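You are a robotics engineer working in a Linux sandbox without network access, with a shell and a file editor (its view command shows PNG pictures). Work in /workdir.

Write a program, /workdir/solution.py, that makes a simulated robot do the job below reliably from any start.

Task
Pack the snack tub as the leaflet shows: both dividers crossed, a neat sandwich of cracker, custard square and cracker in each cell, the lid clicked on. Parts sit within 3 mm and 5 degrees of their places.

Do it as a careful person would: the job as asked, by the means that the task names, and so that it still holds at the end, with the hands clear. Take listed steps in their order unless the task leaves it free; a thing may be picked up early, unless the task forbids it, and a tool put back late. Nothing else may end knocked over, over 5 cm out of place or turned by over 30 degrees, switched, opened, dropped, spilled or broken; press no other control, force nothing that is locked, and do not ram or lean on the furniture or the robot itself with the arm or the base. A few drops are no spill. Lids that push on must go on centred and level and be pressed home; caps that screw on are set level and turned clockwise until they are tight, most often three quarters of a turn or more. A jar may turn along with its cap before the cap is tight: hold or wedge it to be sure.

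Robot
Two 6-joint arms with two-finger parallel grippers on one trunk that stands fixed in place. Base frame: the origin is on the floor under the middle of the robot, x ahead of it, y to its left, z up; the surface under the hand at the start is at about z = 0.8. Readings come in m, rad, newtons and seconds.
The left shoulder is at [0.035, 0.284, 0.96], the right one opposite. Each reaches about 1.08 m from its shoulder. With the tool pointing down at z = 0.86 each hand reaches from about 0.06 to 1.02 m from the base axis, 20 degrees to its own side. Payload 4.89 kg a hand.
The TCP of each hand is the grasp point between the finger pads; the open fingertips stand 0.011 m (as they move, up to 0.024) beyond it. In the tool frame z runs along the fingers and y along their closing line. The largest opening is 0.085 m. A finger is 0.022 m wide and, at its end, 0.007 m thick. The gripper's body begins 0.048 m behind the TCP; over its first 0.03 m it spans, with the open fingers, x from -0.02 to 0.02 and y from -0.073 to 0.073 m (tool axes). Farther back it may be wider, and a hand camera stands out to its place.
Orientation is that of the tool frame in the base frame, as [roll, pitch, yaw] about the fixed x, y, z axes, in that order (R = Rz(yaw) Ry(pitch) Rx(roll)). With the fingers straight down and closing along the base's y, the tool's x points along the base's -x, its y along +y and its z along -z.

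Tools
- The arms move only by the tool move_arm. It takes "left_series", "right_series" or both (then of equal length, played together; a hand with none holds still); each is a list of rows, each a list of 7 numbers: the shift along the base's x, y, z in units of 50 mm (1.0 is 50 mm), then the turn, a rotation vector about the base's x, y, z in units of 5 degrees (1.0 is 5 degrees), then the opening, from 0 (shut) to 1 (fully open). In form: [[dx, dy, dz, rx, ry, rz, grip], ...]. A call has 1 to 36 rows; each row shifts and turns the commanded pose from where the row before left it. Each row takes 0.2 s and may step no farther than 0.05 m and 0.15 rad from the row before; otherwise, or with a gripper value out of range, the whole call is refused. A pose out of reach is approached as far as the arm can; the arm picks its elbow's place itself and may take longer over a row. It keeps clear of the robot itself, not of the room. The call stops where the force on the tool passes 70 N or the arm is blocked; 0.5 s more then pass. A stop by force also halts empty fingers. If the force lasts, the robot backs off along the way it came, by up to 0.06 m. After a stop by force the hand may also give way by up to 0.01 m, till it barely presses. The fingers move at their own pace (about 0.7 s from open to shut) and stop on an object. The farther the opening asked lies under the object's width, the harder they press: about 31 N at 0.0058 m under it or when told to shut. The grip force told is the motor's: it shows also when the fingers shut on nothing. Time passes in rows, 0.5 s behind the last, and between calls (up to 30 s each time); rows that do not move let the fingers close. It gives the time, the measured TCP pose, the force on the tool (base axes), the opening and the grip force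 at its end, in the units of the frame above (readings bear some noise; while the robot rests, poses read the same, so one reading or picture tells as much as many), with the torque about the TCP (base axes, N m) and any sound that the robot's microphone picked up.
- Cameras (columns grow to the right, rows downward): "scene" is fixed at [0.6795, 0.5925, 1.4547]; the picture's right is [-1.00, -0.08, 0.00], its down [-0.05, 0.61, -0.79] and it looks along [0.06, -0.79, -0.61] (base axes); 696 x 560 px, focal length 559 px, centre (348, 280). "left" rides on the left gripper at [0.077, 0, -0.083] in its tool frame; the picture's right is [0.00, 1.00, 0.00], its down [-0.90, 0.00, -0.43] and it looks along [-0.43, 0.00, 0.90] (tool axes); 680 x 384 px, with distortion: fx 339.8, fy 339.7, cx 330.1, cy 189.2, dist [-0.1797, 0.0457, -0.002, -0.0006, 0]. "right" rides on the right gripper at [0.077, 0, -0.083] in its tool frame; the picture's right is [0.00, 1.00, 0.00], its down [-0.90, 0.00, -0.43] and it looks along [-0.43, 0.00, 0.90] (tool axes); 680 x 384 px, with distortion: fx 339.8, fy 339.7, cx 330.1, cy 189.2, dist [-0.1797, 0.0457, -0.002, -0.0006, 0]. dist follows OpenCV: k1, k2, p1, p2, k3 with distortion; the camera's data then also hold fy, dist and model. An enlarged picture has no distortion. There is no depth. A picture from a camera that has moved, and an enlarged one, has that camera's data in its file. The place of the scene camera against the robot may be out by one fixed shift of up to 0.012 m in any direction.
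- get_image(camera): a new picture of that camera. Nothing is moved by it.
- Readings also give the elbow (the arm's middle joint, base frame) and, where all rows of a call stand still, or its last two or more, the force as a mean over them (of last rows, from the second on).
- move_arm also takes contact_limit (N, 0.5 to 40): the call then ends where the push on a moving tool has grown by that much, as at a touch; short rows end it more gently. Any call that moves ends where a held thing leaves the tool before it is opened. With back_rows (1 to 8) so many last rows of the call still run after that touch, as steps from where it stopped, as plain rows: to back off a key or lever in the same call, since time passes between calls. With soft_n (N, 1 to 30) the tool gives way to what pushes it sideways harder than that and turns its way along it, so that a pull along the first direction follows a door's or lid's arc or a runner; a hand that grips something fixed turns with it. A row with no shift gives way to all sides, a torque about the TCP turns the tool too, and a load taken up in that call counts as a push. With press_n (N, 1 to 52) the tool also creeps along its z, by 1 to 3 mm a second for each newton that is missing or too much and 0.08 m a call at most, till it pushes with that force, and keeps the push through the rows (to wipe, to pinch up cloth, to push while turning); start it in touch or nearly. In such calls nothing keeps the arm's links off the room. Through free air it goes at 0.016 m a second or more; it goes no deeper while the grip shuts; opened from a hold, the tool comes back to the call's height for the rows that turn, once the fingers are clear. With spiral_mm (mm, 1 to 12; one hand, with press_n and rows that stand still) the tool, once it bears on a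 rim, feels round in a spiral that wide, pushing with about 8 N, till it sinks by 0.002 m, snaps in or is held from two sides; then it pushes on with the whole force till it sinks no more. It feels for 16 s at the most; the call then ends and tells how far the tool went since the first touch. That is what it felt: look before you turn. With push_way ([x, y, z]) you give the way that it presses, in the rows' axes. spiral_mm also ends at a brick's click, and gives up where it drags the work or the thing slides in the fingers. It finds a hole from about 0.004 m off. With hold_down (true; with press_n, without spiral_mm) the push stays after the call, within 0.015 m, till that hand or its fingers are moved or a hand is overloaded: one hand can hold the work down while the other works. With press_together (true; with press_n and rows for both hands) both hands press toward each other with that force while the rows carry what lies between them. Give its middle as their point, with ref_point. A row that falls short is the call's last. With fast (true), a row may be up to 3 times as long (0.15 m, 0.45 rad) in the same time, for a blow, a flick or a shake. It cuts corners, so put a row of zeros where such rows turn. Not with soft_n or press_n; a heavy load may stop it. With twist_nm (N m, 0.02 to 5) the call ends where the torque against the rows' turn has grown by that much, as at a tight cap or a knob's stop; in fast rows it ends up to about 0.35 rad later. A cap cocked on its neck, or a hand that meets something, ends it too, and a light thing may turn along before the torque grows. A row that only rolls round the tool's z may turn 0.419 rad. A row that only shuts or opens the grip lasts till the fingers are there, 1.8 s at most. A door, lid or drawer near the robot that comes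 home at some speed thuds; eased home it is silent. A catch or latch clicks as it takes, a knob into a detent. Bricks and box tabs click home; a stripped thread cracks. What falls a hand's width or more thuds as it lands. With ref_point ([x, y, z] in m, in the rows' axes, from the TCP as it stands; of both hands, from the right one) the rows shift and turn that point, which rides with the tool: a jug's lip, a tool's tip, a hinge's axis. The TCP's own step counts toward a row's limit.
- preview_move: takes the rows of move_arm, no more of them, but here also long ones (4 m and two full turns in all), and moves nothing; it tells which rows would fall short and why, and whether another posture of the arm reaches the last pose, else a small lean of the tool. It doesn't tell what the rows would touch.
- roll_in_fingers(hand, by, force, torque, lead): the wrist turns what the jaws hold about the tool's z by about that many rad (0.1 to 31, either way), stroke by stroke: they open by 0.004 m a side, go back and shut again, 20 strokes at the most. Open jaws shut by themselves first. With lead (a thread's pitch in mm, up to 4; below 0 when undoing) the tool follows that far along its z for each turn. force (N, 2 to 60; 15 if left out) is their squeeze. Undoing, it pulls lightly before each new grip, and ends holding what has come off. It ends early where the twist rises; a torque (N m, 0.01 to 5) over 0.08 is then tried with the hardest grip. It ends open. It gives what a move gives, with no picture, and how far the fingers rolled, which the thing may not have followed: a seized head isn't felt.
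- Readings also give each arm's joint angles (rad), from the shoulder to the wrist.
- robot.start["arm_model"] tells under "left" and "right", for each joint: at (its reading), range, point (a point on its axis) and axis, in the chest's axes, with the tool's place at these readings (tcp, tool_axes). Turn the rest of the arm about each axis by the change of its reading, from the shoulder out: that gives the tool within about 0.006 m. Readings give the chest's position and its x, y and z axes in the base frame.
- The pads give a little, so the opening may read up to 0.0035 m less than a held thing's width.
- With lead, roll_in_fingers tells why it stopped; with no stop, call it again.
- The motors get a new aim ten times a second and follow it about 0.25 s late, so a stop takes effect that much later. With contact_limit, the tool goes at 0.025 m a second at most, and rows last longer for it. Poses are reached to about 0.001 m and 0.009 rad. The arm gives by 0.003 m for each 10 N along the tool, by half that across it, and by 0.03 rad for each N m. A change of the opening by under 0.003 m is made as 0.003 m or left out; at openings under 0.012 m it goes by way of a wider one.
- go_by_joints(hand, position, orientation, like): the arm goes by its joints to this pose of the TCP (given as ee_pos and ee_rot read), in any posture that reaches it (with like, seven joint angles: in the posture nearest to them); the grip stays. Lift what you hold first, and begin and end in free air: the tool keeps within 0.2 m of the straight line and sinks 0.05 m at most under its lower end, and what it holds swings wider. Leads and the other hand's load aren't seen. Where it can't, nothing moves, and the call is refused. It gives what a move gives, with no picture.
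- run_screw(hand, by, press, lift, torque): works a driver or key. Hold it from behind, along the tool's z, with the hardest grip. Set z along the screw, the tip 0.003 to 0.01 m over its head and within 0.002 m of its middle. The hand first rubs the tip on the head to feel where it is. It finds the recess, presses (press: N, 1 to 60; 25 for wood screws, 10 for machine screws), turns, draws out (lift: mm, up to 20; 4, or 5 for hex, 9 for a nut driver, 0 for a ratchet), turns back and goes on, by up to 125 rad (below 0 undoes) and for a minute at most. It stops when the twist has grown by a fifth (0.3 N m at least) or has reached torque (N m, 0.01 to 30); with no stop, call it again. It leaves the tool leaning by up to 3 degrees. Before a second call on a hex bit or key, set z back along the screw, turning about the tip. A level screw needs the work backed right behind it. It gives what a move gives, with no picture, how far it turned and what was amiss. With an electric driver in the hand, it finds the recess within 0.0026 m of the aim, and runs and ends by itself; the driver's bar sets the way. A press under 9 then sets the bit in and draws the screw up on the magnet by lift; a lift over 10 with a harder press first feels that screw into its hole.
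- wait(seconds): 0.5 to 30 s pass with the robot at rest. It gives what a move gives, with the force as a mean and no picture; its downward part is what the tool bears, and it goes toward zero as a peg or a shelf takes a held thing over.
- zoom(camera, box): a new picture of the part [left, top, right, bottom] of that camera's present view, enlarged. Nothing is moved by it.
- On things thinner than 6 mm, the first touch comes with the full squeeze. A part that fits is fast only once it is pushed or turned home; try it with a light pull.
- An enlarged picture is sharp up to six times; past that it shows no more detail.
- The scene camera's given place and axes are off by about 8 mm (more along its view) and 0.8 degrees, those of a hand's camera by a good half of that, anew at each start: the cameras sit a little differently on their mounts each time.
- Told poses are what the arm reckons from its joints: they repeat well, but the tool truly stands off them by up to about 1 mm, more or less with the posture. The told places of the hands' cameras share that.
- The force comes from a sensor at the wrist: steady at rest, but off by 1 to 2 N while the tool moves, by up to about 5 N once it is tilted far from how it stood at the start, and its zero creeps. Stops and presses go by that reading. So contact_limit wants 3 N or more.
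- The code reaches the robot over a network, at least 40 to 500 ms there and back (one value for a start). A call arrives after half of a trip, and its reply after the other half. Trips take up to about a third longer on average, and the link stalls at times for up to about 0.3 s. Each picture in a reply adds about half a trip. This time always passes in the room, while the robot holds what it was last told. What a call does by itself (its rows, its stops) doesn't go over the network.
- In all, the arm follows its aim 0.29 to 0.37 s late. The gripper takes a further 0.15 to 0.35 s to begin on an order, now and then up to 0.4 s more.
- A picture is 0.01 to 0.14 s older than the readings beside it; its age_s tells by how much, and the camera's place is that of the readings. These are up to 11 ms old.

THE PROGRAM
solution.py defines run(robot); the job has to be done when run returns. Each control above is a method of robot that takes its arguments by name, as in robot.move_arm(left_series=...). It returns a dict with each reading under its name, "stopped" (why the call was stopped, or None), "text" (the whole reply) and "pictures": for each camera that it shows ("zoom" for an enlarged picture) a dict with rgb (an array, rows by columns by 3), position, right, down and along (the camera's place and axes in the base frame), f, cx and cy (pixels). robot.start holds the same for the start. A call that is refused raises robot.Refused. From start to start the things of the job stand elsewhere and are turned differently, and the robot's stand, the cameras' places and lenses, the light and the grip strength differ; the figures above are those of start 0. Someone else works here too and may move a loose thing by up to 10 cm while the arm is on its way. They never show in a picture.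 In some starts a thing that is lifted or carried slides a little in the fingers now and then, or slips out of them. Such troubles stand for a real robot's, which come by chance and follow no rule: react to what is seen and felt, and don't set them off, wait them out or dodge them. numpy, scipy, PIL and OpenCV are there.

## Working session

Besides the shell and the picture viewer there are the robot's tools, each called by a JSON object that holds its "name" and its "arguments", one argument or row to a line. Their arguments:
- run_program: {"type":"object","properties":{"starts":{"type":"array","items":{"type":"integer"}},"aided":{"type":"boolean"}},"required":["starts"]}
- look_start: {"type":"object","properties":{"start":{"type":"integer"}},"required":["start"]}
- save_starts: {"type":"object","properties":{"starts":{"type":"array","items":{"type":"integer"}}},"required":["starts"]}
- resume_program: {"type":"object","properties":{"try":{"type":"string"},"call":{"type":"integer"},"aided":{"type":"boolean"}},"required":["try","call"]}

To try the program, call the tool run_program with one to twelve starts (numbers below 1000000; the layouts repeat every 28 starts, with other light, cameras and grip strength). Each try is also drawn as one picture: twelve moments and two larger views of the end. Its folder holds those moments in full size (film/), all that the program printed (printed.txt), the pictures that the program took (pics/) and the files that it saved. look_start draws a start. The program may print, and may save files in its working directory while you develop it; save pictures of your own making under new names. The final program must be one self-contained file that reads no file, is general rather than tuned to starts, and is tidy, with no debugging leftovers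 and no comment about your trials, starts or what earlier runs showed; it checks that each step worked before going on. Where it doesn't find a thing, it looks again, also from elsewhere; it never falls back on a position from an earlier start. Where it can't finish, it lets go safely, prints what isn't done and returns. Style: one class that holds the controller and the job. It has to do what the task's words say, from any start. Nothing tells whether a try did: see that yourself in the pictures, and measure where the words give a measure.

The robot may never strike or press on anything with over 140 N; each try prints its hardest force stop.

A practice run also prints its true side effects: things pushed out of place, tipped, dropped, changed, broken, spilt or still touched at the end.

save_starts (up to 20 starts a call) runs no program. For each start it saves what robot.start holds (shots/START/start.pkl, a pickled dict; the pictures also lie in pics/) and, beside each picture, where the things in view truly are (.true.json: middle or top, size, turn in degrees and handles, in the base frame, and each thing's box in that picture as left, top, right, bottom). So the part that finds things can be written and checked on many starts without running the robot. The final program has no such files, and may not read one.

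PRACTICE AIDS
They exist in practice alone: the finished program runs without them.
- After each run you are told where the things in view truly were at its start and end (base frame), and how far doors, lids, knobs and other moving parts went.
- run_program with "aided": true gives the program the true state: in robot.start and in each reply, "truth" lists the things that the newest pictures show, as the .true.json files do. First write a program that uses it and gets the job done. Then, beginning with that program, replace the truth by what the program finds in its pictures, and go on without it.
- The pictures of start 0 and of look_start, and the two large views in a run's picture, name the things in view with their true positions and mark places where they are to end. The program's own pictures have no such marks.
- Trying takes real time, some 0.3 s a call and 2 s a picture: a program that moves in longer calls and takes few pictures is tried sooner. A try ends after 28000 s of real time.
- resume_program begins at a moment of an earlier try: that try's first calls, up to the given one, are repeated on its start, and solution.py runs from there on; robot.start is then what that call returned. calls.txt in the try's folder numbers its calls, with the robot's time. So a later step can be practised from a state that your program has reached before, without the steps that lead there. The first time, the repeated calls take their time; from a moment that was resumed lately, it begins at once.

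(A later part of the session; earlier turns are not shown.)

View /workdir/view/a.png

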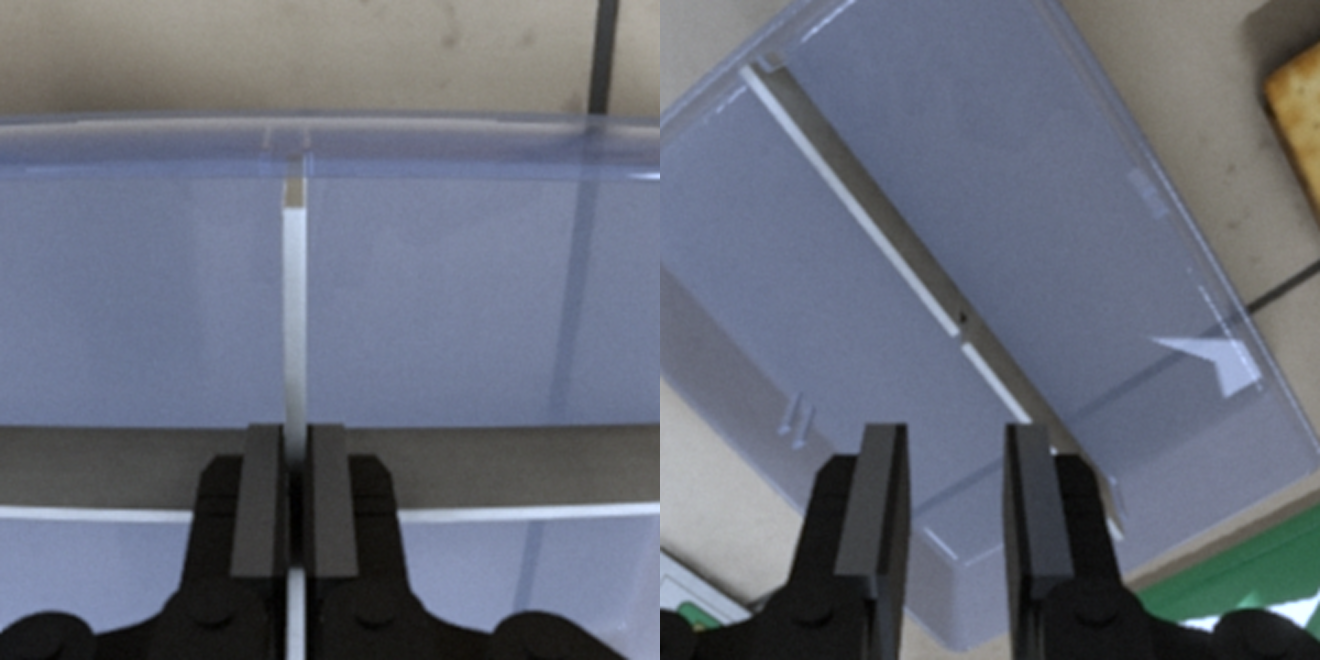

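```bash
cd /workdir && wc -l src/*.py tools/* && cat tools/build.sh && cat src/a_geometry.py src/b_views.py
```

```text
   85 src/a_geometry.py
  129 src/b_views.py
  263 src/c_fit.py
  144 src/d_plan.py
  527 src/e_job.py
    6 tools/build.sh
   49 tools/collect.py
   45 tools/data.py
   37 tools/dbg.py
   44 tools/devtail.py
   42 tools/explore_base.py
   17 tools/k.py
   12 tools/mont.py
   20 tools/recorder.py
   19 tools/t_calib.py
   30 tools/t_col.py
   19 tools/t_det.py
   15 tools/t_det2.py
   27 tools/t_fit.py
    8 tools/t_lay.py
   13 tools/t_like.py
   12 tools/t_mos.py
   17 tools/t_prop.py
   25 tools/t_shape.py
   17 tools/truth.py
   19 tools/x_small.py
 1641 total
#!/bin/bash
# build.sh [final|dev] [experiment.py]
cd /workdir
cat src/[a-e]_*.py > /tmp/sol.py
[ "$1" != final ] && cat tools/devtail.py $2 >> /tmp/sol.py
python3 -c "exec(open('/tmp/sol.py').read())" && cp /tmp/sol.py solution.py && wc -l solution.py
"""Packs a snack tub: crossed dividers, four cracker sandwiches and the lid."""
from types import SimpleNamespace

import cv2
import numpy as np
from scipy.optimize import least_squares
from scipy.spatial.transform import Rotation

UP = np.array([0.0, 0.0, 1.0])
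FINGERS_DOWN = np.diag([-1.0, 1.0, -1.0])
MAX_OPENING = 0.085
TABLE_Z = 0.8


# ---------------------------------------------------------------- poses

def pose_of(position, rotation=None):
    pose = np.eye(4)
    pose[:3, 3] = position
    if rotation is not None:
        pose[:3, :3] = rotation
    return pose


def turn(axis, degrees):
    return Rotation.from_euler(axis, degrees, degrees=True).as_matrix()


def flat_pose(x, y, z, yaw):
    return pose_of([x, y, z], turn("z", yaw))


def small_move(twist):
    """The pose made of a shift and a rotation vector."""
    return pose_of(twist[:3], Rotation.from_rotvec(twist[3:]).as_matrix())


def shifted(pose, shift):
    moved = pose.copy()
    moved[:3, 3] += shift
    return moved


def apply(pose, points):
    return np.asarray(points) @ pose[:3, :3].T + pose[:3, 3]


def inverse(pose):
    return pose_of(-pose[:3, :3].T @ pose[:3, 3], pose[:3, :3].T)


def yaw_of(pose):
    return np.degrees(np.arctan2(pose[1, 0], pose[0, 0]))


def tilt_of(pose):
    return np.degrees(np.arccos(np.clip(abs(pose[2, 2]), 0.0, 1.0)))


def wrap(angle, period=360.0):
    return (angle + period / 2) % period - period / 2


def gap(a, b):
    """Distance of two poses in the table's plane."""
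    return np.linalg.norm(a[:2, 3] - b[:2, 3])


def tool_rotation(yaw, lean=0.0, roll=0.0):
    """Fingers down; at yaw 0 they close along y and a lean points them ahead."""
    return turn("z", yaw) @ FINGERS_DOWN @ turn("y", -lean) @ turn("x", roll)


def tool_yaw(pose):
    return np.degrees(np.arctan2(-pose[0, 1], pose[1, 1]))


def tip_length(opening):
    """How far the fingertips stand beyond the TCP: they swing on a parallel linkage."""
    return np.sqrt(0.0575 ** 2 - (opening / 2 - 0.0055) ** 2) - 0.033


def box_corners(low, high):
    return np.array([[x, y, z] for x in (low[0], high[0]) for y in (low[1], high[1])
                     for z in (low[2], high[2])])


# ---------------------------------------------------------------- pictures

def make_view(picture, correction=np.eye(4), rise=0.0):
    """A picture with its lens and its camera's pose, corrected for the camera's seat."""
    axes = np.column_stack([picture["right"], picture["down"], picture["along"]])
    told = pose_of(np.add(picture["position"], rise * UP), Rotation.from_matrix(axes).as_matrix())
    lens = np.array([[picture["f"], 0, picture["cx"]],
                     [0, picture.get("fy", picture["f"]), picture["cy"]], [0, 0, 1.0]])
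    rgb = np.asarray(picture["rgb"], np.float32)
    return SimpleNamespace(rgb=rgb, told=told, pose=told @ correction, lens=lens,
                           dist=np.array(picture.get("dist", np.zeros(5)), float),
                           clear=np.ones(rgb.shape[:2], np.float32), cues={},
                           light=float(np.percentile(rgb[::8, ::8, 1], 65)) + 10)


def project(view, points):
    local = apply(inverse(view.pose), points)
    depth = np.maximum(local[..., 2], 1e-3)
    x, y = np.clip(local[..., 0] / depth, -4, 4), np.clip(local[..., 1] / depth, -4, 4)
    k1, k2, p1, p2, k3 = view.dist
    r2 = x * x + y * y
    radial = 1 + r2 * (k1 + r2 * (k2 + r2 * k3))
    u = x * radial + 2 * p1 * x * y + p2 * (r2 + 2 * x * x)
    v = y * radial + p1 * (r2 + 2 * y * y) + 2 * p2 * x * y
    return np.stack([u * view.lens[0, 0] + view.lens[0, 2], v * view.lens[1, 1] + view.lens[1, 2]], -1)


def sample(image, pixels):
    """Bilinear samples at an array of rows of pixels; zero outside the picture."""
    pixels = np.asarray(pixels, np.float32)
    return cv2.remap(image, pixels[..., 0], pixels[..., 1], cv2.INTER_LINEAR,
                     borderMode=cv2.BORDER_CONSTANT, borderValue=0)


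def plane_grid(low, high, step, z):
    """Points of a level plane: rows run along x, columns along y."""
    x, y = np.meshgrid(np.arange(low[0], high[0], step), np.arange(low[1], high[1], step), indexing="ij")
    return np.stack([x, y, np.full_like(x, z)], -1)


def silhouette_mask(view, corners, margin):
    """The pixels that a convex body covers, grown by a margin in pixels."""
    share = np.linspace(0, 1, 5)[:, None, None, None]
    points = (corners[:, None] * share + corners[None] * (1 - share)).reshape(-1, 3)
    points = points[apply(inverse(view.pose), points)[:, 2] > 0.01]
    mask = np.zeros(view.clear.shape, np.uint8)
    if len(points) >= 3:
        hull = cv2.convexHull(np.clip(project(view, points), -3000, 3000).round().astype(np.int32))
        cv2.fillConvexPoly(mask, hull, 1)
        if margin > 0:
            cv2.polylines(mask, [hull], True, 1, 2 * int(margin))
    return mask > 0


def finger_boxes(opening):
    """Boxes (low and high corner, tool frame) that hold one finger and its links."""
    face, tip = opening / 2, tip_length(opening)
    return [((-0.011, face, tip - 0.038), (0.011, face + 0.0075, tip)),
            ((-0.008, face, tip - 0.038), (0.008, face + 0.0135, tip - 0.008)),
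            ((-0.0195, face, tip - 0.080), (0.0195, face + 0.013, tip - 0.040)),
            ((-0.010, face, tip - 0.085), (0.010, face + 0.032, tip - 0.045))]


def hide_fingers(view, tool, opening, margin):
    for low, high in finger_boxes(opening):
        for side in (1, -1):
            corners = apply(tool, box_corners(low, high) * [1, side, 1])
            view.clear[silhouette_mask(view, corners, margin)] = 0
    view.clear[:2] = view.clear[-14:] = view.clear[:, :2] = view.clear[:, -2:] = 0


# ---------------------------------------------------------------- camera seat

def track_texture(views, middle):
    """Rays (camera axes) to the same spots of texture in several views, NaN where unseen."""
    step = 0.0007
    grid = plane_grid(middle[:2] - 0.2, middle[:2] + 0.2, step, middle[2])
    flats, masks = [], []
    for view in views:
        pixels = project(view, grid)
        grey = np.log(sample(view.rgb.mean(2), pixels) + 8)
        detail = cv2.GaussianBlur(grey, (0, 0), 1.0) - cv2.GaussianBlur(grey, (0, 0), 7.0)
        flats.append((128 + 120 * np.tanh(detail * 7)).astype(np.uint8))
        masks.append(cv2.erode((sample(view.clear, pixels) > 0.99).astype(np.uint8), np.ones((25, 25))))
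    spots = cv2.goodFeaturesToTrack(flats[0], 700, 0.02, 8, mask=masks[0], blockSize=7)
    if spots is None:
        return np.zeros((0, len(views), 3))
    rays = np.full((len(spots), len(views), 3), np.nan)
    options = dict(winSize=(21, 21), maxLevel=3, criteria=(3, 40, 0.005))
    for k, view in enumerate(views):
        there, found, _ = cv2.calcOpticalFlowPyrLK(flats[0], flats[k], spots, None, **options)
        back, returned, _ = cv2.calcOpticalFlowPyrLK(flats[k], flats[0], there, None, **options)
        good = (found & returned).ravel().astype(bool) & (np.linalg.norm(back - spots, axis=2).ravel() < 0.4)
        good &= sample(masks[k], there).ravel() > 0
        points = grid[0, 0] + np.column_stack([there[:, 0, 1], there[:, 0, 0], np.zeros(len(there))]) * step
        local = apply(inverse(view.pose), points[good])
        rays[good, k] = local / np.linalg.norm(local, axis=1, keepdims=True)
    return rays[np.isfinite(rays[..., 0]).sum(1) >= 4]


def intersect_rays(poses, rays):
    """The point nearest to each bundle of rays, and how far each ray misses it."""
    seen = np.isfinite(rays[..., :1])
    ways = np.einsum("kij,nkj->nki", poses[:, :3, :3], np.nan_to_num(rays))
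    across = (np.eye(3) - ways[..., None] * ways[..., None, :]) * seen[..., None]
    origins = poses[:, :3, 3]
    points = np.linalg.solve(across.sum(1), np.einsum("nkij,kj->ni", across, origins)[..., None])[..., 0]
    return points, np.einsum("nkij,nkj->nki", across, points[:, None] - origins)


def solve_seat(views, middle):
    """How the camera sits against its told pose, so that all views agree; None if unsure."""
    told = np.array([view.told for view in views])
    twist = np.zeros(6)
    for _ in range(2):
        rays = track_texture(views, middle)
        for limit in (0.0015, 0.0007, None):
            if len(rays) < 25:
                return None
            twist = least_squares(lambda t: intersect_rays(told @ small_move(t), rays)[1].ravel() * 1e3,
                                  twist, loss="soft_l1", f_scale=0.2, x_scale=1e-3).x
            points, misses = intersect_rays(told @ small_move(twist), rays)
            if limit:
                rays = rays[np.linalg.norm(misses, axis=2).max(1) < limit]
        for view in views:
            view.pose = view.told @ small_move(twist)
    return SimpleNamespace(seat=small_move(twist), points=points)
```

```bash
cd /workdir && cat src/c_fit.py
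```

```text
# ---------------------------------------------------------------- parts and their looks

def part(name, size, top=0.0, count=1, corner=0.0, bevel=(0, 0), hue=(0, 0), spread=(1, 1), cue=(0, 0, 0)):
    """A box with rounded corners and edges (bevel: top, foot). top: how far over the table to look
    for it; hue: log(R/G), log(G/B) against the table's colour; cue: weights of R, G, B that
    rise from its surroundings into the part."""
    return SimpleNamespace(name=name, size=np.array(size), top=TABLE_Z + top, count=count, corner=corner,
                           bevel=bevel, hue=np.array(hue), spread=np.array(spread), cue=np.array(cue, np.float32),
                           thin=size[1] < 0.01, period=90.0 if size[0] == size[1] else 180.0)


TUB = part("tub", (0.1966, 0.1466, 0.046), 0.030, 1, 0.009, (0.0008, 0.003),
           (-0.095, -0.22), (0.05, 0.075), (-0.25, -0.75, 1))
LID = part("lid", (0.205, 0.155, 0.012), 0.012, 1, 0.013, (0.004, 0.001),
           (-0.60, 0.17), (0.32, 0.20), (-0.7, 1, -0.3))
CRACKER = part("cracker", (0.0609, 0.0609, 0.0056), 0.0194, 8, 0.005, (0.001, 0.0017),
               (0.09, 0.37), (0.065, 0.16), (0.3, 0.9, -1))
CUSTARD = part("custard square", (0.0569, 0.0569, 0.011), 0.016, 4, 0.004, (0.001, 0.0017),
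               (-0.05, 0.27), (0.045, 0.16), (-0.5, 1.2, -0.6))
WHITE = dict(hue=(-0.07, -0.11), spread=(0.05, 0.06), cue=(-0.3, 0.3, 0.6))
LONG = part("long divider", (0.1896, 0.003, 0.030), 0.038, **WHITE)
SHORT = part("short divider", (0.1394, 0.003, 0.030), 0.038, **WHITE)
BOARD = part("board", (0.170, 0.130, 0.008), 0.008, hue=(-0.70, -0.60), spread=(0.40, 0.25))


def hues(rgb):
    logs = np.log(np.maximum(rgb, 0) + 3.0)
    return np.stack([logs[..., 0] - logs[..., 1], logs[..., 1] - logs[..., 2]], -1)


def table_colour(views):
    """The commonest beige in the views, with green as 1: it serves as the white point."""
    pixels = np.concatenate([cv2.blur(v.rgb, (5, 5))[::4, ::4][v.clear[::4, ::4] > 0] for v in views])
    found = hues(pixels[(pixels[:, 1] > 80) & (pixels.max(1) < 240)])
    centre = np.array([0.10, 0.18])
    for width in (0.08, 0.06, 0.04, 0.03, 0.03, 0.03):
        weights = np.exp(-0.5 * (((found - centre) / [0.6 * width, width]) ** 2).sum(1)) + 1e-12
        centre = weights @ found / weights.sum()
    return np.array([np.exp(centre[0]), 1.0, np.exp(-centre[1])], np.float32)


def likeness(view, kind):
    """How well each pixel's colour matches the part, from 0 to 1."""
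    if kind.name not in view.cues:
        smooth = cv2.GaussianBlur(view.rgb, (0, 0), 1.0)
        off = (((hues(smooth) - kind.hue) / kind.spread) ** 2).sum(2)
        dark = 0.6 * view.light if kind.thin else 30
        lit = np.clip((smooth.max(2) - dark) / 20, 0, 1)
        view.cues[kind.name] = (lit / (1 + off ** 3)).astype(np.float32)
    return view.cues[kind.name]


def footprint(kind, pose, margin=0.0):
    """The corners of the part's outline on the table."""
    half = kind.size[:2] / 2 + margin
    return apply(pose, [[half[0] * a, half[1] * b, 0] for a, b in ((1, 1), (-1, 1), (-1, -1), (1, -1))])[:, :2]


def hide_part(view, kind, pose, margin=3):
    view.clear[silhouette_mask(view, apply(pose, box_corners(-kind.size / 2, kind.size / 2)), margin)] = 0


def mosaic(views, images, grid):
    """The images laid onto a plane, near views weighing most, and where any of them shows it."""
    total, weights = 0.0, 0.0
    for view, image in zip(views, images):
        pixels, local = project(view, grid), apply(inverse(view.pose), grid)
        weight = sample(view.clear, pixels) * (local[..., 2] > 0.02) / (local ** 2).sum(2) ** 3
        total, weights = total + sample(image, pixels) * weight, weights + weight
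    return (total / (weights + 1e-9)).astype(np.float32), (weights > 0).astype(np.float32)


def propose(views, kind, top, low, high, least=0.4):
    """Level poses, with the part's top at that height, where its colour fills its outline."""
    step = 0.0015 if kind.thin else 0.002 if kind.size[0] < 0.1 else 0.004
    middle, radius = np.add(low, high) / 2, np.linalg.norm(np.subtract(high, low)) / 2 + kind.size[0] / 2
    grid = plane_grid(middle - radius, middle + radius, step, top)
    alike, seen = mosaic(views, [likeness(view, kind) for view in views], grid)
    bright, _ = mosaic(views, [view.rgb @ kind.cue / view.light for view in views], grid)
    layers = np.dstack([alike, seen, bright])
    size, hub = len(grid), (len(grid) - 1) / 2
    length, width = (2 * np.round((kind.size[:2] / step - 1) / 2) + 1).astype(int)
    best, best_yaw = np.zeros(seen.shape, np.float32), np.zeros(seen.shape)

    def total(image, rows, columns):
        return cv2.boxFilter(image, -1, (int(columns), int(rows)), normalize=False, borderType=cv2.BORDER_CONSTANT)

    def share(sums):
        return sums[..., 0] / (sums[..., 1] + 0.5)

    for yaw in np.arange(0.0, kind.period, 1.0 if kind.thin else 5.0):
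        warp = cv2.getRotationMatrix2D((hub, hub), -yaw, 1.0)
        turned = cv2.warpAffine(layers, warp, (size, size))
        if kind.thin:
            # The top edge is a bright ridge whose white stops at both ends.
            line = cv2.blur(turned[..., 2], (1, 5))
            ridge = np.clip((line - np.maximum(np.roll(line, 3, 1), np.roll(line, -3, 1))) / 0.05, 0, 1)
            body = total(np.dstack([ridge * turned[..., 0], turned[..., 1]]), length, 1)
            stub, end = total(turned[..., 0] + 0.6 * (1 - turned[..., 1]), 7, 1) / 7, length // 2
            stops = [np.roll(stub, way * (end - 5), 0) - np.roll(stub, way * (end + 6), 0) for way in (1, -1)]
            score = share(body) * (0.75 + 0.75 * np.minimum(*stops))
            cover = body[..., 1] / length
        else:
            body = total(turned, length, width)
            ring = total(turned, length + 8, width + 8) - body
            score = share(body) - share(ring)
            cover = np.minimum(body[..., 1] / (length * width), ring[..., 1] / (8 * (length + width + 8)))
        score = score * np.clip((cover - 0.4) / 0.35, 0, 1) * (0.7 + 0.3 * cover)
        score = cv2.warpAffine(score.astype(np.float32), warp, (size, size), flags=cv2.WARP_INVERSE_MAP)
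        best_yaw[score > best] = yaw
        best = np.maximum(best, score)
    best *= ((grid[..., :2] >= low) & (grid[..., :2] <= high)).all(2)
    found = []
    while best.max() > least and len(found) < kind.count + 3:
        i, j = np.unravel_index(best.argmax(), best.shape)
        pose = flat_pose(*grid[i, j, :2], max(top - kind.size[2] / 2, TABLE_Z + kind.size[2] / 2), best_yaw[i, j])
        found.append((float(best[i, j]), pose))
        best[(abs(apply(inverse(pose), grid)[..., :2]) < np.maximum(0.8 * kind.size[:2], 0.02)).all(2)] = 0
    return found


# ---------------------------------------------------------------- fitting outlines

def outline(view, kind, pose):
    """Points on the part's contour as the camera sees it: place, direction, outward normal, side."""
    eye = apply(inverse(pose), view.pose[:3, 3])
    rows = []
    for side, (axis, sign) in enumerate(((0, 1), (0, -1), (1, 1), (1, -1))):
        other = 1 - axis
        span = max(kind.size[other] / 2 - kind.corner - 0.002, 0.0)
        faces_eye = bool(sign * eye[axis] > kind.size[axis] / 2) and not kind.thin
        half = kind.size / 2 - kind.bevel[faces_eye]
        count = int(np.clip(2 * span / 0.003, 1, 40))
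        for offset in np.linspace(-span, span, count) if count > 1 else [0.0]:
            point, way, out = np.zeros(3), np.zeros(3), np.zeros(3)
            point[axis], point[other], point[2] = sign * half[axis], offset, -half[2] if faces_eye else half[2]
            way[other], out[axis], out[2] = 1, sign, -1 if faces_eye else 1
            rows.append((*point, *way, *out, side, faces_eye, kind.bevel[faces_eye]))
    rows = np.array(rows)
    points, ways, outs = apply(pose, rows[:, :3]), rows[:, 3:6] @ pose[:3, :3].T, rows[:, 6:9] @ pose[:3, :3].T
    normals = np.cross(points - view.pose[:3, 3], ways)
    normals *= (np.sign((normals * outs).sum(1)) / np.linalg.norm(normals, axis=1))[:, None]
    return SimpleNamespace(points=points + rows[:, 11:] * normals, ways=ways, normals=normals,
                           side=rows[:, 9].astype(int), foot=rows[:, 10] > 0)


def edge_profiles(view, kind, edges, offsets):
    """For each contour point, how steeply the part's cue falls at each outward offset."""
    width = 0.001 if kind.corner else 0.0008
    spots = edges.points[:, None] + offsets[None, :, None] * edges.normals[:, None]
    pixels = [project(view, spots + slide * edges.ways[:, None]) for slide in (-width, 0, width)]
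    colours = np.mean([sample(view.rgb, p) for p in pixels], 0)
    clear = np.min([sample(view.clear, p) for p in pixels], 0) > 0.99
    step = offsets[1] - offsets[0]
    pixel = step / np.median(np.linalg.norm(np.diff(pixels[1], axis=1), axis=2)).clip(1e-3)
    sigma = max(1.1 * pixel / step, 0.8)
    cue = cv2.GaussianBlur(colours @ kind.cue, (2 * int(3 * sigma) + 1, 1), sigma, borderType=cv2.BORDER_REPLICATE)
    fall = -np.gradient(cue, axis=1) * sigma * 2.5 / view.light
    clear = cv2.erode(clear.astype(np.uint8), np.ones((1, 2 * int(2 * sigma) + 1))) > 0
    return fall * clear, clear, pixel


def search_pose(views, kind, pose, shift, swing):
    """Slides and turns the outline over the pictures to where most of it lies on edges."""
    step = max(shift / 12, 0.0005)
    lever = np.linalg.norm(kind.size[:2]) / 2
    extent = 1.5 * shift + np.radians(swing) * lever + 0.003
    offsets = np.arange(-extent, extent, step / 2)
    slides = np.arange(-shift, shift + 1e-9, step)
    turns = np.radians(np.linspace(-swing, swing, 2 * int(np.radians(swing) * lever / step / 1.5) + 1)) if swing else [0]
    trials = np.stack(np.meshgrid(slides, slides, turns, indexing="ij"), -1).reshape(-1, 3)
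    score = np.zeros(len(trials))
    for view in views:
        edges = outline(view, kind, pose)
        fall, clear, _ = edge_profiles(view, kind, edges, offsets)
        fall = np.tanh(np.maximum(fall, 0) / 0.12) + 0.15 * ~clear
        sides = np.bincount(edges.side)[edges.side]
        swung = (np.cross(pose[:3, 2], edges.points - pose[:3, 3]) * edges.normals).sum(1)
        rates = np.column_stack([edges.normals @ pose[:3, :2], swung])
        for row, rate, weight in zip(fall, rates, np.sqrt(sides.max() / sides)):
            score += weight * np.interp(trials @ rate, offsets, row)
    x, y, angle = trials[score.argmax()]
    return pose @ flat_pose(x, y, 0, np.degrees(angle))


def find_edges(view, kind, pose, window):
    """The contour points with the offset and the trust of the edge found near each."""
    edges = outline(view, kind, pose)
    offsets = np.arange(-window - 0.003, window + 0.003, 0.0002)
    fall, clear, pixel = edge_profiles(view, kind, edges, offsets)
    window = max(window, 1.5 * pixel)
    index = (fall * np.exp(-0.5 * (offsets / window) ** 2))[:, 1:-1].argmax(1) + 1
    rows = np.arange(len(fall))
    for _ in range(4):
        index = np.clip(index + np.sign(fall[rows, index + 1] - fall[rows, index - 1]).astype(int)
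                        * (fall[rows, index] < np.maximum(fall[rows, index + 1], fall[rows, index - 1])),
                        1, len(offsets) - 2)
    before, peak, after = fall[rows, index - 1], fall[rows, index], fall[rows, index + 1]
    edges.offset = offsets[index] + 0.0001 * (before - after) / np.minimum(before - 2 * peak + after, -1e-9)
    edges.visible = clear[:, abs(offsets) < 0.0008].all(1)
    found = edges.visible & (peak > 0.02) & (peak >= np.maximum(before, after)) & (before * after > 0)
    edges.offset[~found] = 0
    edges.found, edges.pixel = found, pixel
    edges.trust = found * np.clip(peak / 0.08, 0, 1) * np.where(edges.foot, 0.5, 1.0) / max(0.4 * pixel, 0.0002)
    return edges


LEVEL = np.array([0.02, 0.02, 1e-6, 1e-6, 1e-6, 0.3])
RAISED = np.array([0.02, 0.02, 0.01, 1e-6, 1e-6, 0.3])
FREE = np.array([0.02, 0.02, 0.01, 0.2, 0.2, 0.3])
TRACKED = np.array([0.001, 0.001, 1e-6, 1e-6, 1e-6, 0.01])


def fit_pose(views, kind, pose, freedom, shift=0.0, swing=0.0):
    """Fits the part's outline to the pictures. freedom: how far the pose may be expected to
    be off along and about the part's own axes. shift and swing widen the search."""
    prior = pose
    if shift:
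        pose = search_pose(views, kind, pose, shift, swing)
    loose = freedom[3:5].max() > 0.05 or freedom[2] > 0.003
    for window in ((0.003, 0.002) if loose else ()) + (0.0015, 0.001, 0.0007):
        found = [find_edges(view, kind, pose, window) for view in views]
        points, normals, offsets, trust = (np.concatenate([getattr(e, key) for e in found])
                                           for key in ("points", "normals", "offset", "trust"))
        pixel = np.concatenate([np.full(len(e.points), e.pixel) for e in found])
        local, facing = apply(inverse(pose), points), normals @ pose[:3, :3]
        rates = np.hstack([facing, np.cross(local, facing)])
        drift = inverse(prior) @ pose
        drift = np.concatenate([drift[:3, 3], Rotation.from_matrix(drift[:3, :3]).as_rotvec()])
        twist = np.zeros(6)
        for scale in (2.0, 1.0, 0.6, 0.4):
            miss = (offsets - rates @ twist) / np.maximum(scale * window, 0.6 * pixel)
            weights = 0.25 * trust ** 2 / (1 + miss ** 2) ** 2
            normal = rates.T @ (rates * weights[:, None]) + np.diag(freedom ** -2.0)
            twist = np.linalg.solve(normal, rates.T @ (weights * offsets) - drift / freedom ** 2)
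        pose = pose @ small_move(twist)
    miss = offsets - rates @ twist
    visible, hit = (np.concatenate([getattr(e, key) for e in found]) for key in ("visible", "found"))
    agree = hit & (abs(miss) < np.maximum(0.0007, pixel))
    return SimpleNamespace(pose=pose, seen=visible.mean(), support=agree.sum() / max(visible.sum(), 1),
                           doubt=np.sqrt(np.diag(np.linalg.inv(normal))), found=found, miss=miss, agree=agree)


def in_sight(view, kind, pose):
    """The share of the part's top that the view shows."""
    spots = apply(pose, plane_grid(-kind.size / 2, kind.size / 2 + 1e-6, kind.size[0] / 6, kind.size[2] / 2))
    return float(np.mean(sample(view.clear, project(view, spots)) * (apply(inverse(view.pose), spots)[..., 2] > 0.02)))


def detect(views, kind, low, high):
    """Poses of the parts of this kind that the views show in that area, the surest first."""
    found = []
    for score, pose in propose(views, kind, kind.top, low, high):
        showing = [view for view in views if in_sight(view, kind, pose) > 0.4] or views
        if kind.period == 90.0:
            fit = fit_pose(showing, kind, pose, FREE, 0.004, 5)
        else:
            fit = fit_pose(showing, kind, pose, LEVEL, 0.04 if kind is TUB else 0.012, 2 if kind.thin else 8)
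        if fit.support > 0.4 and not any(gap(fit.pose, other) < 0.03 for _, other in found):
            found.append((fit.support + score, fit.pose))
    return sorted(found, key=lambda item: -item[0])
```

```bash
cd /workdir && cat src/d_plan.py && cat tools/devtail.py tools/dbg.py
```

```text
# ---------------------------------------------------------------- reach

ARM_BASE = {"right": np.array([0.06, -0.42, 0.96]), "left": np.array([0.06, 0.42, 0.96])}
LONGEST_SPAN = 0.808
WIDEST_YAW = 128.0
CAMERA = pose_of([0.077, 0.0, -0.083], turn("y", -25.486) @ turn("z", 90))


def span(hand, positions, rotation):
    """How far upper arm and forearm must span for the tool to stand at each position."""
    along = rotation[:, 2]
    wrist = np.asarray(positions) - 0.242 * along - ARM_BASE[hand]
    aside = np.arcsin(0.134 / np.hypot(wrist[..., 0], wrist[..., 1])) * (1 if hand == "right" else -1)
    heading = np.arctan2(wrist[..., 1], wrist[..., 0]) - aside
    ahead = np.stack([np.cos(heading), np.sin(heading), 0 * heading], -1)
    link = np.cross(along, np.cross(UP, ahead))
    wrist = wrist - 0.1 * link / np.linalg.norm(link, axis=-1, keepdims=True)
    return np.hypot((wrist * ahead).sum(-1), wrist[..., 2])


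def reaches(hand, tool):
    return abs(tool_yaw(tool)) < WIDEST_YAW and span(hand, tool[:3, 3], tool[:3, :3]) <= LONGEST_SPAN


def drawn_in(hand, tool):
    """The pose, moved toward the arm's base as far as it is out of reach."""
    inward = (ARM_BASE[hand] - tool[:3, 3]) * [1, 1, 0]
    while (excess := span(hand, tool[:3, 3], tool[:3, :3]) - LONGEST_SPAN - 0.002) > 0:
        tool = shifted(tool, inward / np.linalg.norm(inward) * (excess + 0.0002))
    return tool


def viewpoint(target, yaw, lean, distance, roll=0.0):
    """The tool pose whose camera looks at the target from that distance."""
    camera = pose_of(target, tool_rotation(yaw, lean, roll) @ CAMERA[:3, :3])
    return camera @ pose_of([0, 0, -distance]) @ inverse(CAMERA)


# ---------------------------------------------------------------- places and grasps

RIM_Z = TABLE_Z + TUB.size[2]
TUB_FLOOR, TUB_WALL = 0.0036, 0.003
LEANS = (0.0, 5.0, 10.0, 15.0, 20.0)
HANDLE = np.array([0.060, 0.014, 0.016])
RACK = part("rack", (0.340, 0.135, 0.014))
STAND = part("divider stand", (0.120, 0.095, 0.018))


def place_in_tub(kind, x, y, over_floor, yaw):
    """A part's place in the tub's frame. The fingers close along the place's y."""
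    return flat_pose(x, y, TUB_FLOOR + over_floor + (kind.size[2] - TUB.size[2]) / 2, yaw)


CELLS = [(x, y) for x in (-0.0485, 0.0485) for y in (-0.036, 0.036)]
LAYERS = [(CRACKER, 0.0), (CUSTARD, CRACKER.size[2]), (CRACKER, CRACKER.size[2] + CUSTARD.size[2])]
STEPS = [(LONG, place_in_tub(LONG, 0, 0, 0, 0)), (SHORT, place_in_tub(SHORT, 0, 0, 0, 90))]
STEPS += [(kind, place_in_tub(kind, x, y, height, 90)) for kind, height in LAYERS for x, y in CELLS]
STEPS += [(LID, place_in_tub(LID, 0, 0, 0.034, 0))]


def grasp(tips, yaw, lean, width, ready, squeeze, release, cost=0.0):
    """tool: the tool's pose in the part's frame; then the openings before, in and after the grip."""
    tool = pose_of(tips, tool_rotation(yaw, lean)) @ pose_of([0, 0, -tip_length(width)])
    return SimpleNamespace(tool=tool, width=width, ready=ready, squeeze=squeeze, release=release,
                           cost=cost + abs(lean) / 10)


def grasps(kind):
    """The ways to hold a part; its symmetric turns come on top."""
    half = kind.size / 2
    for lean in LEANS:
        corner = 0.011 * np.sin(np.radians(lean))
        if kind is CRACKER:
            yield grasp([0, 0, corner + 0.0008 - half[2]], 0, lean, kind.size[1], 0.069, 0.057, 0.0635)
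        elif kind is CUSTARD:
            yield grasp([0, 0, corner + 0.002 - half[2]], 0, lean, kind.size[1], 0.066, 0.0535, 0.061)
        elif kind is LID:
            yield grasp([0, 0, corner + 0.002 + half[2]], 90, lean, HANDLE[0], 0.078, 0.0, 0.072)
        elif kind.thin:
            # Held off its middle, so that the camera sees the near end and the fingers miss the crossing.
            yield grasp([-0.030 if kind is LONG else -0.020, 0, 0.001], 0, lean, kind.size[1], 0.022, 0.0, 0.016)
        else:
            for yaw, wall in ((0, half[1] - TUB_WALL / 2), (90, half[0] - TUB_WALL / 2)):
                for side in (1, -1):
                    for along in (0.0, 0.035, -0.035):
                        tips = turn("z", yaw) @ [along, side * wall, half[2] - 0.016]
                        yield grasp(tips, yaw, lean, TUB_WALL, 0.022, 0.0, 0.018, 20 * abs(along) + yaw / 300)


def turns_of(pose, period):
    return [pose @ flat_pose(0, 0, 0, angle) for angle in np.arange(0, 360, period)]


def underside(kind, pose):
    return apply(pose, box_corners(-kind.size / 2, kind.size / 2))[:, 2].min()


def over_rim(kind, pose):
    """The part's pose just clear of the tub's rim."""
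    return shifted(pose, UP * max(RIM_Z + 0.005 - underside(kind, pose), 0.0))


def distance_to(kind, pose, points):
    """Signed distance of points from a part's box."""
    beyond = abs(apply(inverse(pose), points)) - kind.size / 2
    return np.linalg.norm(np.maximum(beyond, 0), axis=-1) + np.minimum(beyond.max(-1), 0)


def finger_clearance(tool, opening, obstacles):
    """The least distance of the fingers from the obstacles, sideways or above them."""
    points = np.concatenate([np.stack(np.meshgrid(*np.linspace(low, high, 6).T), -1).reshape(-1, 3)
                             for low, high in finger_boxes(opening)])
    points = apply(tool, np.concatenate([points, points * [1, -1, 1]]))
    return min([0.02] + [distance_to(kind, pose, points).min() for kind, pose in obstacles])


def rim_points(kind, pose, margin=0.0):
    """Points all round a part's outline, at the height of its middle."""
    corners = footprint(kind, pose, margin)
    points = np.linspace(corners, np.roll(corners, 1, 0), 12).reshape(-1, 2)
    return np.column_stack([points, np.full(len(points), pose[2, 3])])


def flat_gap(kind, pose, other_kind, other):
    """The gap between two parts as seen from above; below zero where they overlap."""
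    a, b = flat_pose(*pose[:2, 3], 0, yaw_of(pose)), flat_pose(*other[:2, 3], 0, yaw_of(other))
    return min(distance_to(other_kind, b, rim_points(kind, a)).min(), distance_to(kind, a, rim_points(other_kind, b)).min())


def packing_effort(hand, tub, shifts):
    """For the tub moved by each shift, how much the tool must lean to get to all its places."""
    needs = []
    for kind, place in STEPS[:6] + STEPS[-1:]:
        need = np.full(len(shifts), np.inf)
        for goal in turns_of(over_rim(kind, tub @ place), 180):
            for hold in grasps(kind):
                tool = goal @ hold.tool
                if abs(tool_yaw(tool)) < WIDEST_YAW - 8:
                    within = span(hand, tool[:3, 3] + shifts, tool[:3, :3]) < LONGEST_SPAN - 0.006
                    need[within] = np.minimum(need[within], hold.cost)
        needs.append(need)
    return np.max(needs, 0) + np.mean(needs, 0)


# ---- development harness ----
import pickle as _pk, traceback as _tb, time as _time
_LOG = []
class _Recorder:
    def __init__(self, robot):
        self._r, self.start, self.Refused = robot, robot.start, robot.Refused
        _LOG.append(dict(call='start', args={}, reply=robot.start, notes=[]))
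    def __getattr__(self, name):
        fn = getattr(self._r, name)
        def call(**kw):
            reply = fn(**kw)
            import sys
            f, st = sys._getframe(1), []
            while f:
                if 'self' in f.f_locals and f.f_code.co_name not in ('call', 'play', 'glide', 'wrapped'): st.append(f.f_code.co_name)
                f = f.f_back
            _LOG.append(dict(call=name, args=kw, reply=reply, stack=st[::-1], notes=[]))
            return reply
        return call
_fit0, _view0 = fit_pose, make_view
def make_view(*a, **k):
    v = _view0(*a, **k); v.index = len(_LOG) - 1; return v
def fit_pose(views, kind, pose, freedom, shift=0.0, swing=0.0):
    import sys
    r = _fit0(views, kind, pose, freedom, shift, swing)
    if _LOG: _LOG[-1]['notes'].append(dict(by=sys._getframe(1).f_code.co_name, kind=kind.name, views=[v.index for v in views], prior=pose, freedom=freedom, shift=shift, swing=swing, pose=r.pose, support=r.support, seen=r.seen, doubt=r.doubt))
    return r
_look0 = SnackPacker.look
def _look(self, hand):
    n = len(_LOG); arm = self.hands[hand]
    try: return _look0(self, hand)
    finally:
        if len(_LOG) > n: _LOG[n]['state'] = dict(seat=arm.seat, rise=arm.rise, white=arm.white, width=self.reply[hand + '_gripper_width'], load=None if not arm.load else (arm.load.kind.name, arm.load.pose, arm.load.hold.tool), error=arm.error.copy(), known={k: list(v) for k, v in self.known.items()}, fixtures=[(k.name, p) for k, p in self.fixtures])
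SnackPacker.look = _look
_run0 = run
def run(robot):
    try:
        (globals().get('experiment') or _run0)(_Recorder(robot))
    except Exception:
        print(*[l for l in _tb.format_exc().splitlines() if l.startswith("  File") or not l.startswith(" ")][-5:], sep="\n")
    finally:
        with open('log.pkl', 'wb') as f: _pk.dump(_LOG, f)
"""dbg.py run [list a b | show i j k ...]"""
import sys; sys.path.insert(0,'/workdir/tools')
from data import *
exec(libs('a','b','c','d')); G=globals()
KINDS={k.name:k for k in (TUB,LID,CRACKER,CUSTARD,LONG,SHORT)}
TN={'tub':'snack tub','lid':'snack tub lid','cracker':'plain cracker'}
def getview(L,i):
    e=L[i]; st=e['state']; h=e['args']['camera']
    v=make_view(e['reply']['pictures'][h],np.eye(4) if st['seat'] is None else st['seat'],st['rise']); v.rgb/=st['white']
    v.tool=v.told@inverse(CAMERA); hide_fingers(v,v.tool,st['width'],5); v.index=i; return v
def truth_err(L,i,kind,pose):
    T=[t for t in (L[i]['reply'].get('truth') or []) if t['name']==TN.get(kind,kind)]
    if not T: return ''
    t=min(T,key=lambda t:np.linalg.norm(np.array(t['centre'])-pose[:3,3])); c=np.array(t['centre'])
    if kind=='lid': c[2]-=0.008
    return 'err %s y%.0f t%.0f/%.0f'%(((pose[:3,3]-c)*1e3).round(1),wrap(yaw_of(pose)-t['yaw'],KINDS[kind].period),tilt_of(pose),t['tilt'])
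def listing(L,a,b,moves=True):
    for i in range(a,min(b,len(L))):
        e=L[i]; r=e['reply']
        if e['call']=='move_arm':
            h='right' if 'right_series' in e['args'] else 'left'
            if moves or r['stopped']: print(i,'/'.join(e['stack'][-3:]),len(e['args'][h+'_series']),np.array(r[h+'_ee_pos']),'F',r[h+'_wrist_force'],'w %.1f %.1fN'%(r[h+'_gripper_width']*1e3,r[h+'_gripper_force']),(r['stopped'] or '')[:70])
        elif e['call']=='get_image':
            print(i,'IMG','/'.join(e['stack'][-3:-1]))
            for n in e['notes']:
                if n['by']!='detect' or len(e['notes'])<5: print('     ',n['by'],n['kind'],'sup %.2f seen %.2f'%(n['support'],n['seen']),n['pose'][:3,3],'%.2f'%yaw_of(n['pose']),truth_err(L,i,n['kind'],n['pose']))
def show(L,ids,out='a.png',cols=2,scale=1):
    ims=[]
    for i in ids:
        v=getview(L,i); fits=[(KINDS[n['kind']],n['pose']) for e in L[i:i+2] for n in e['notes'] if i in n['views']]
        ims.append(draw(G,v,fits))
    sheet(ims,out,cols,scale,ids)
if __name__=='__main__':
    L=load(sys.argv[1]); n=[int(x) for x in sys.argv[3:]]
    if sys.argv[2]=='list': listing(L,*n)
    elif sys.argv[2]=='fits': listing(L,*n,moves=False)
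    else: show(L,n)
```

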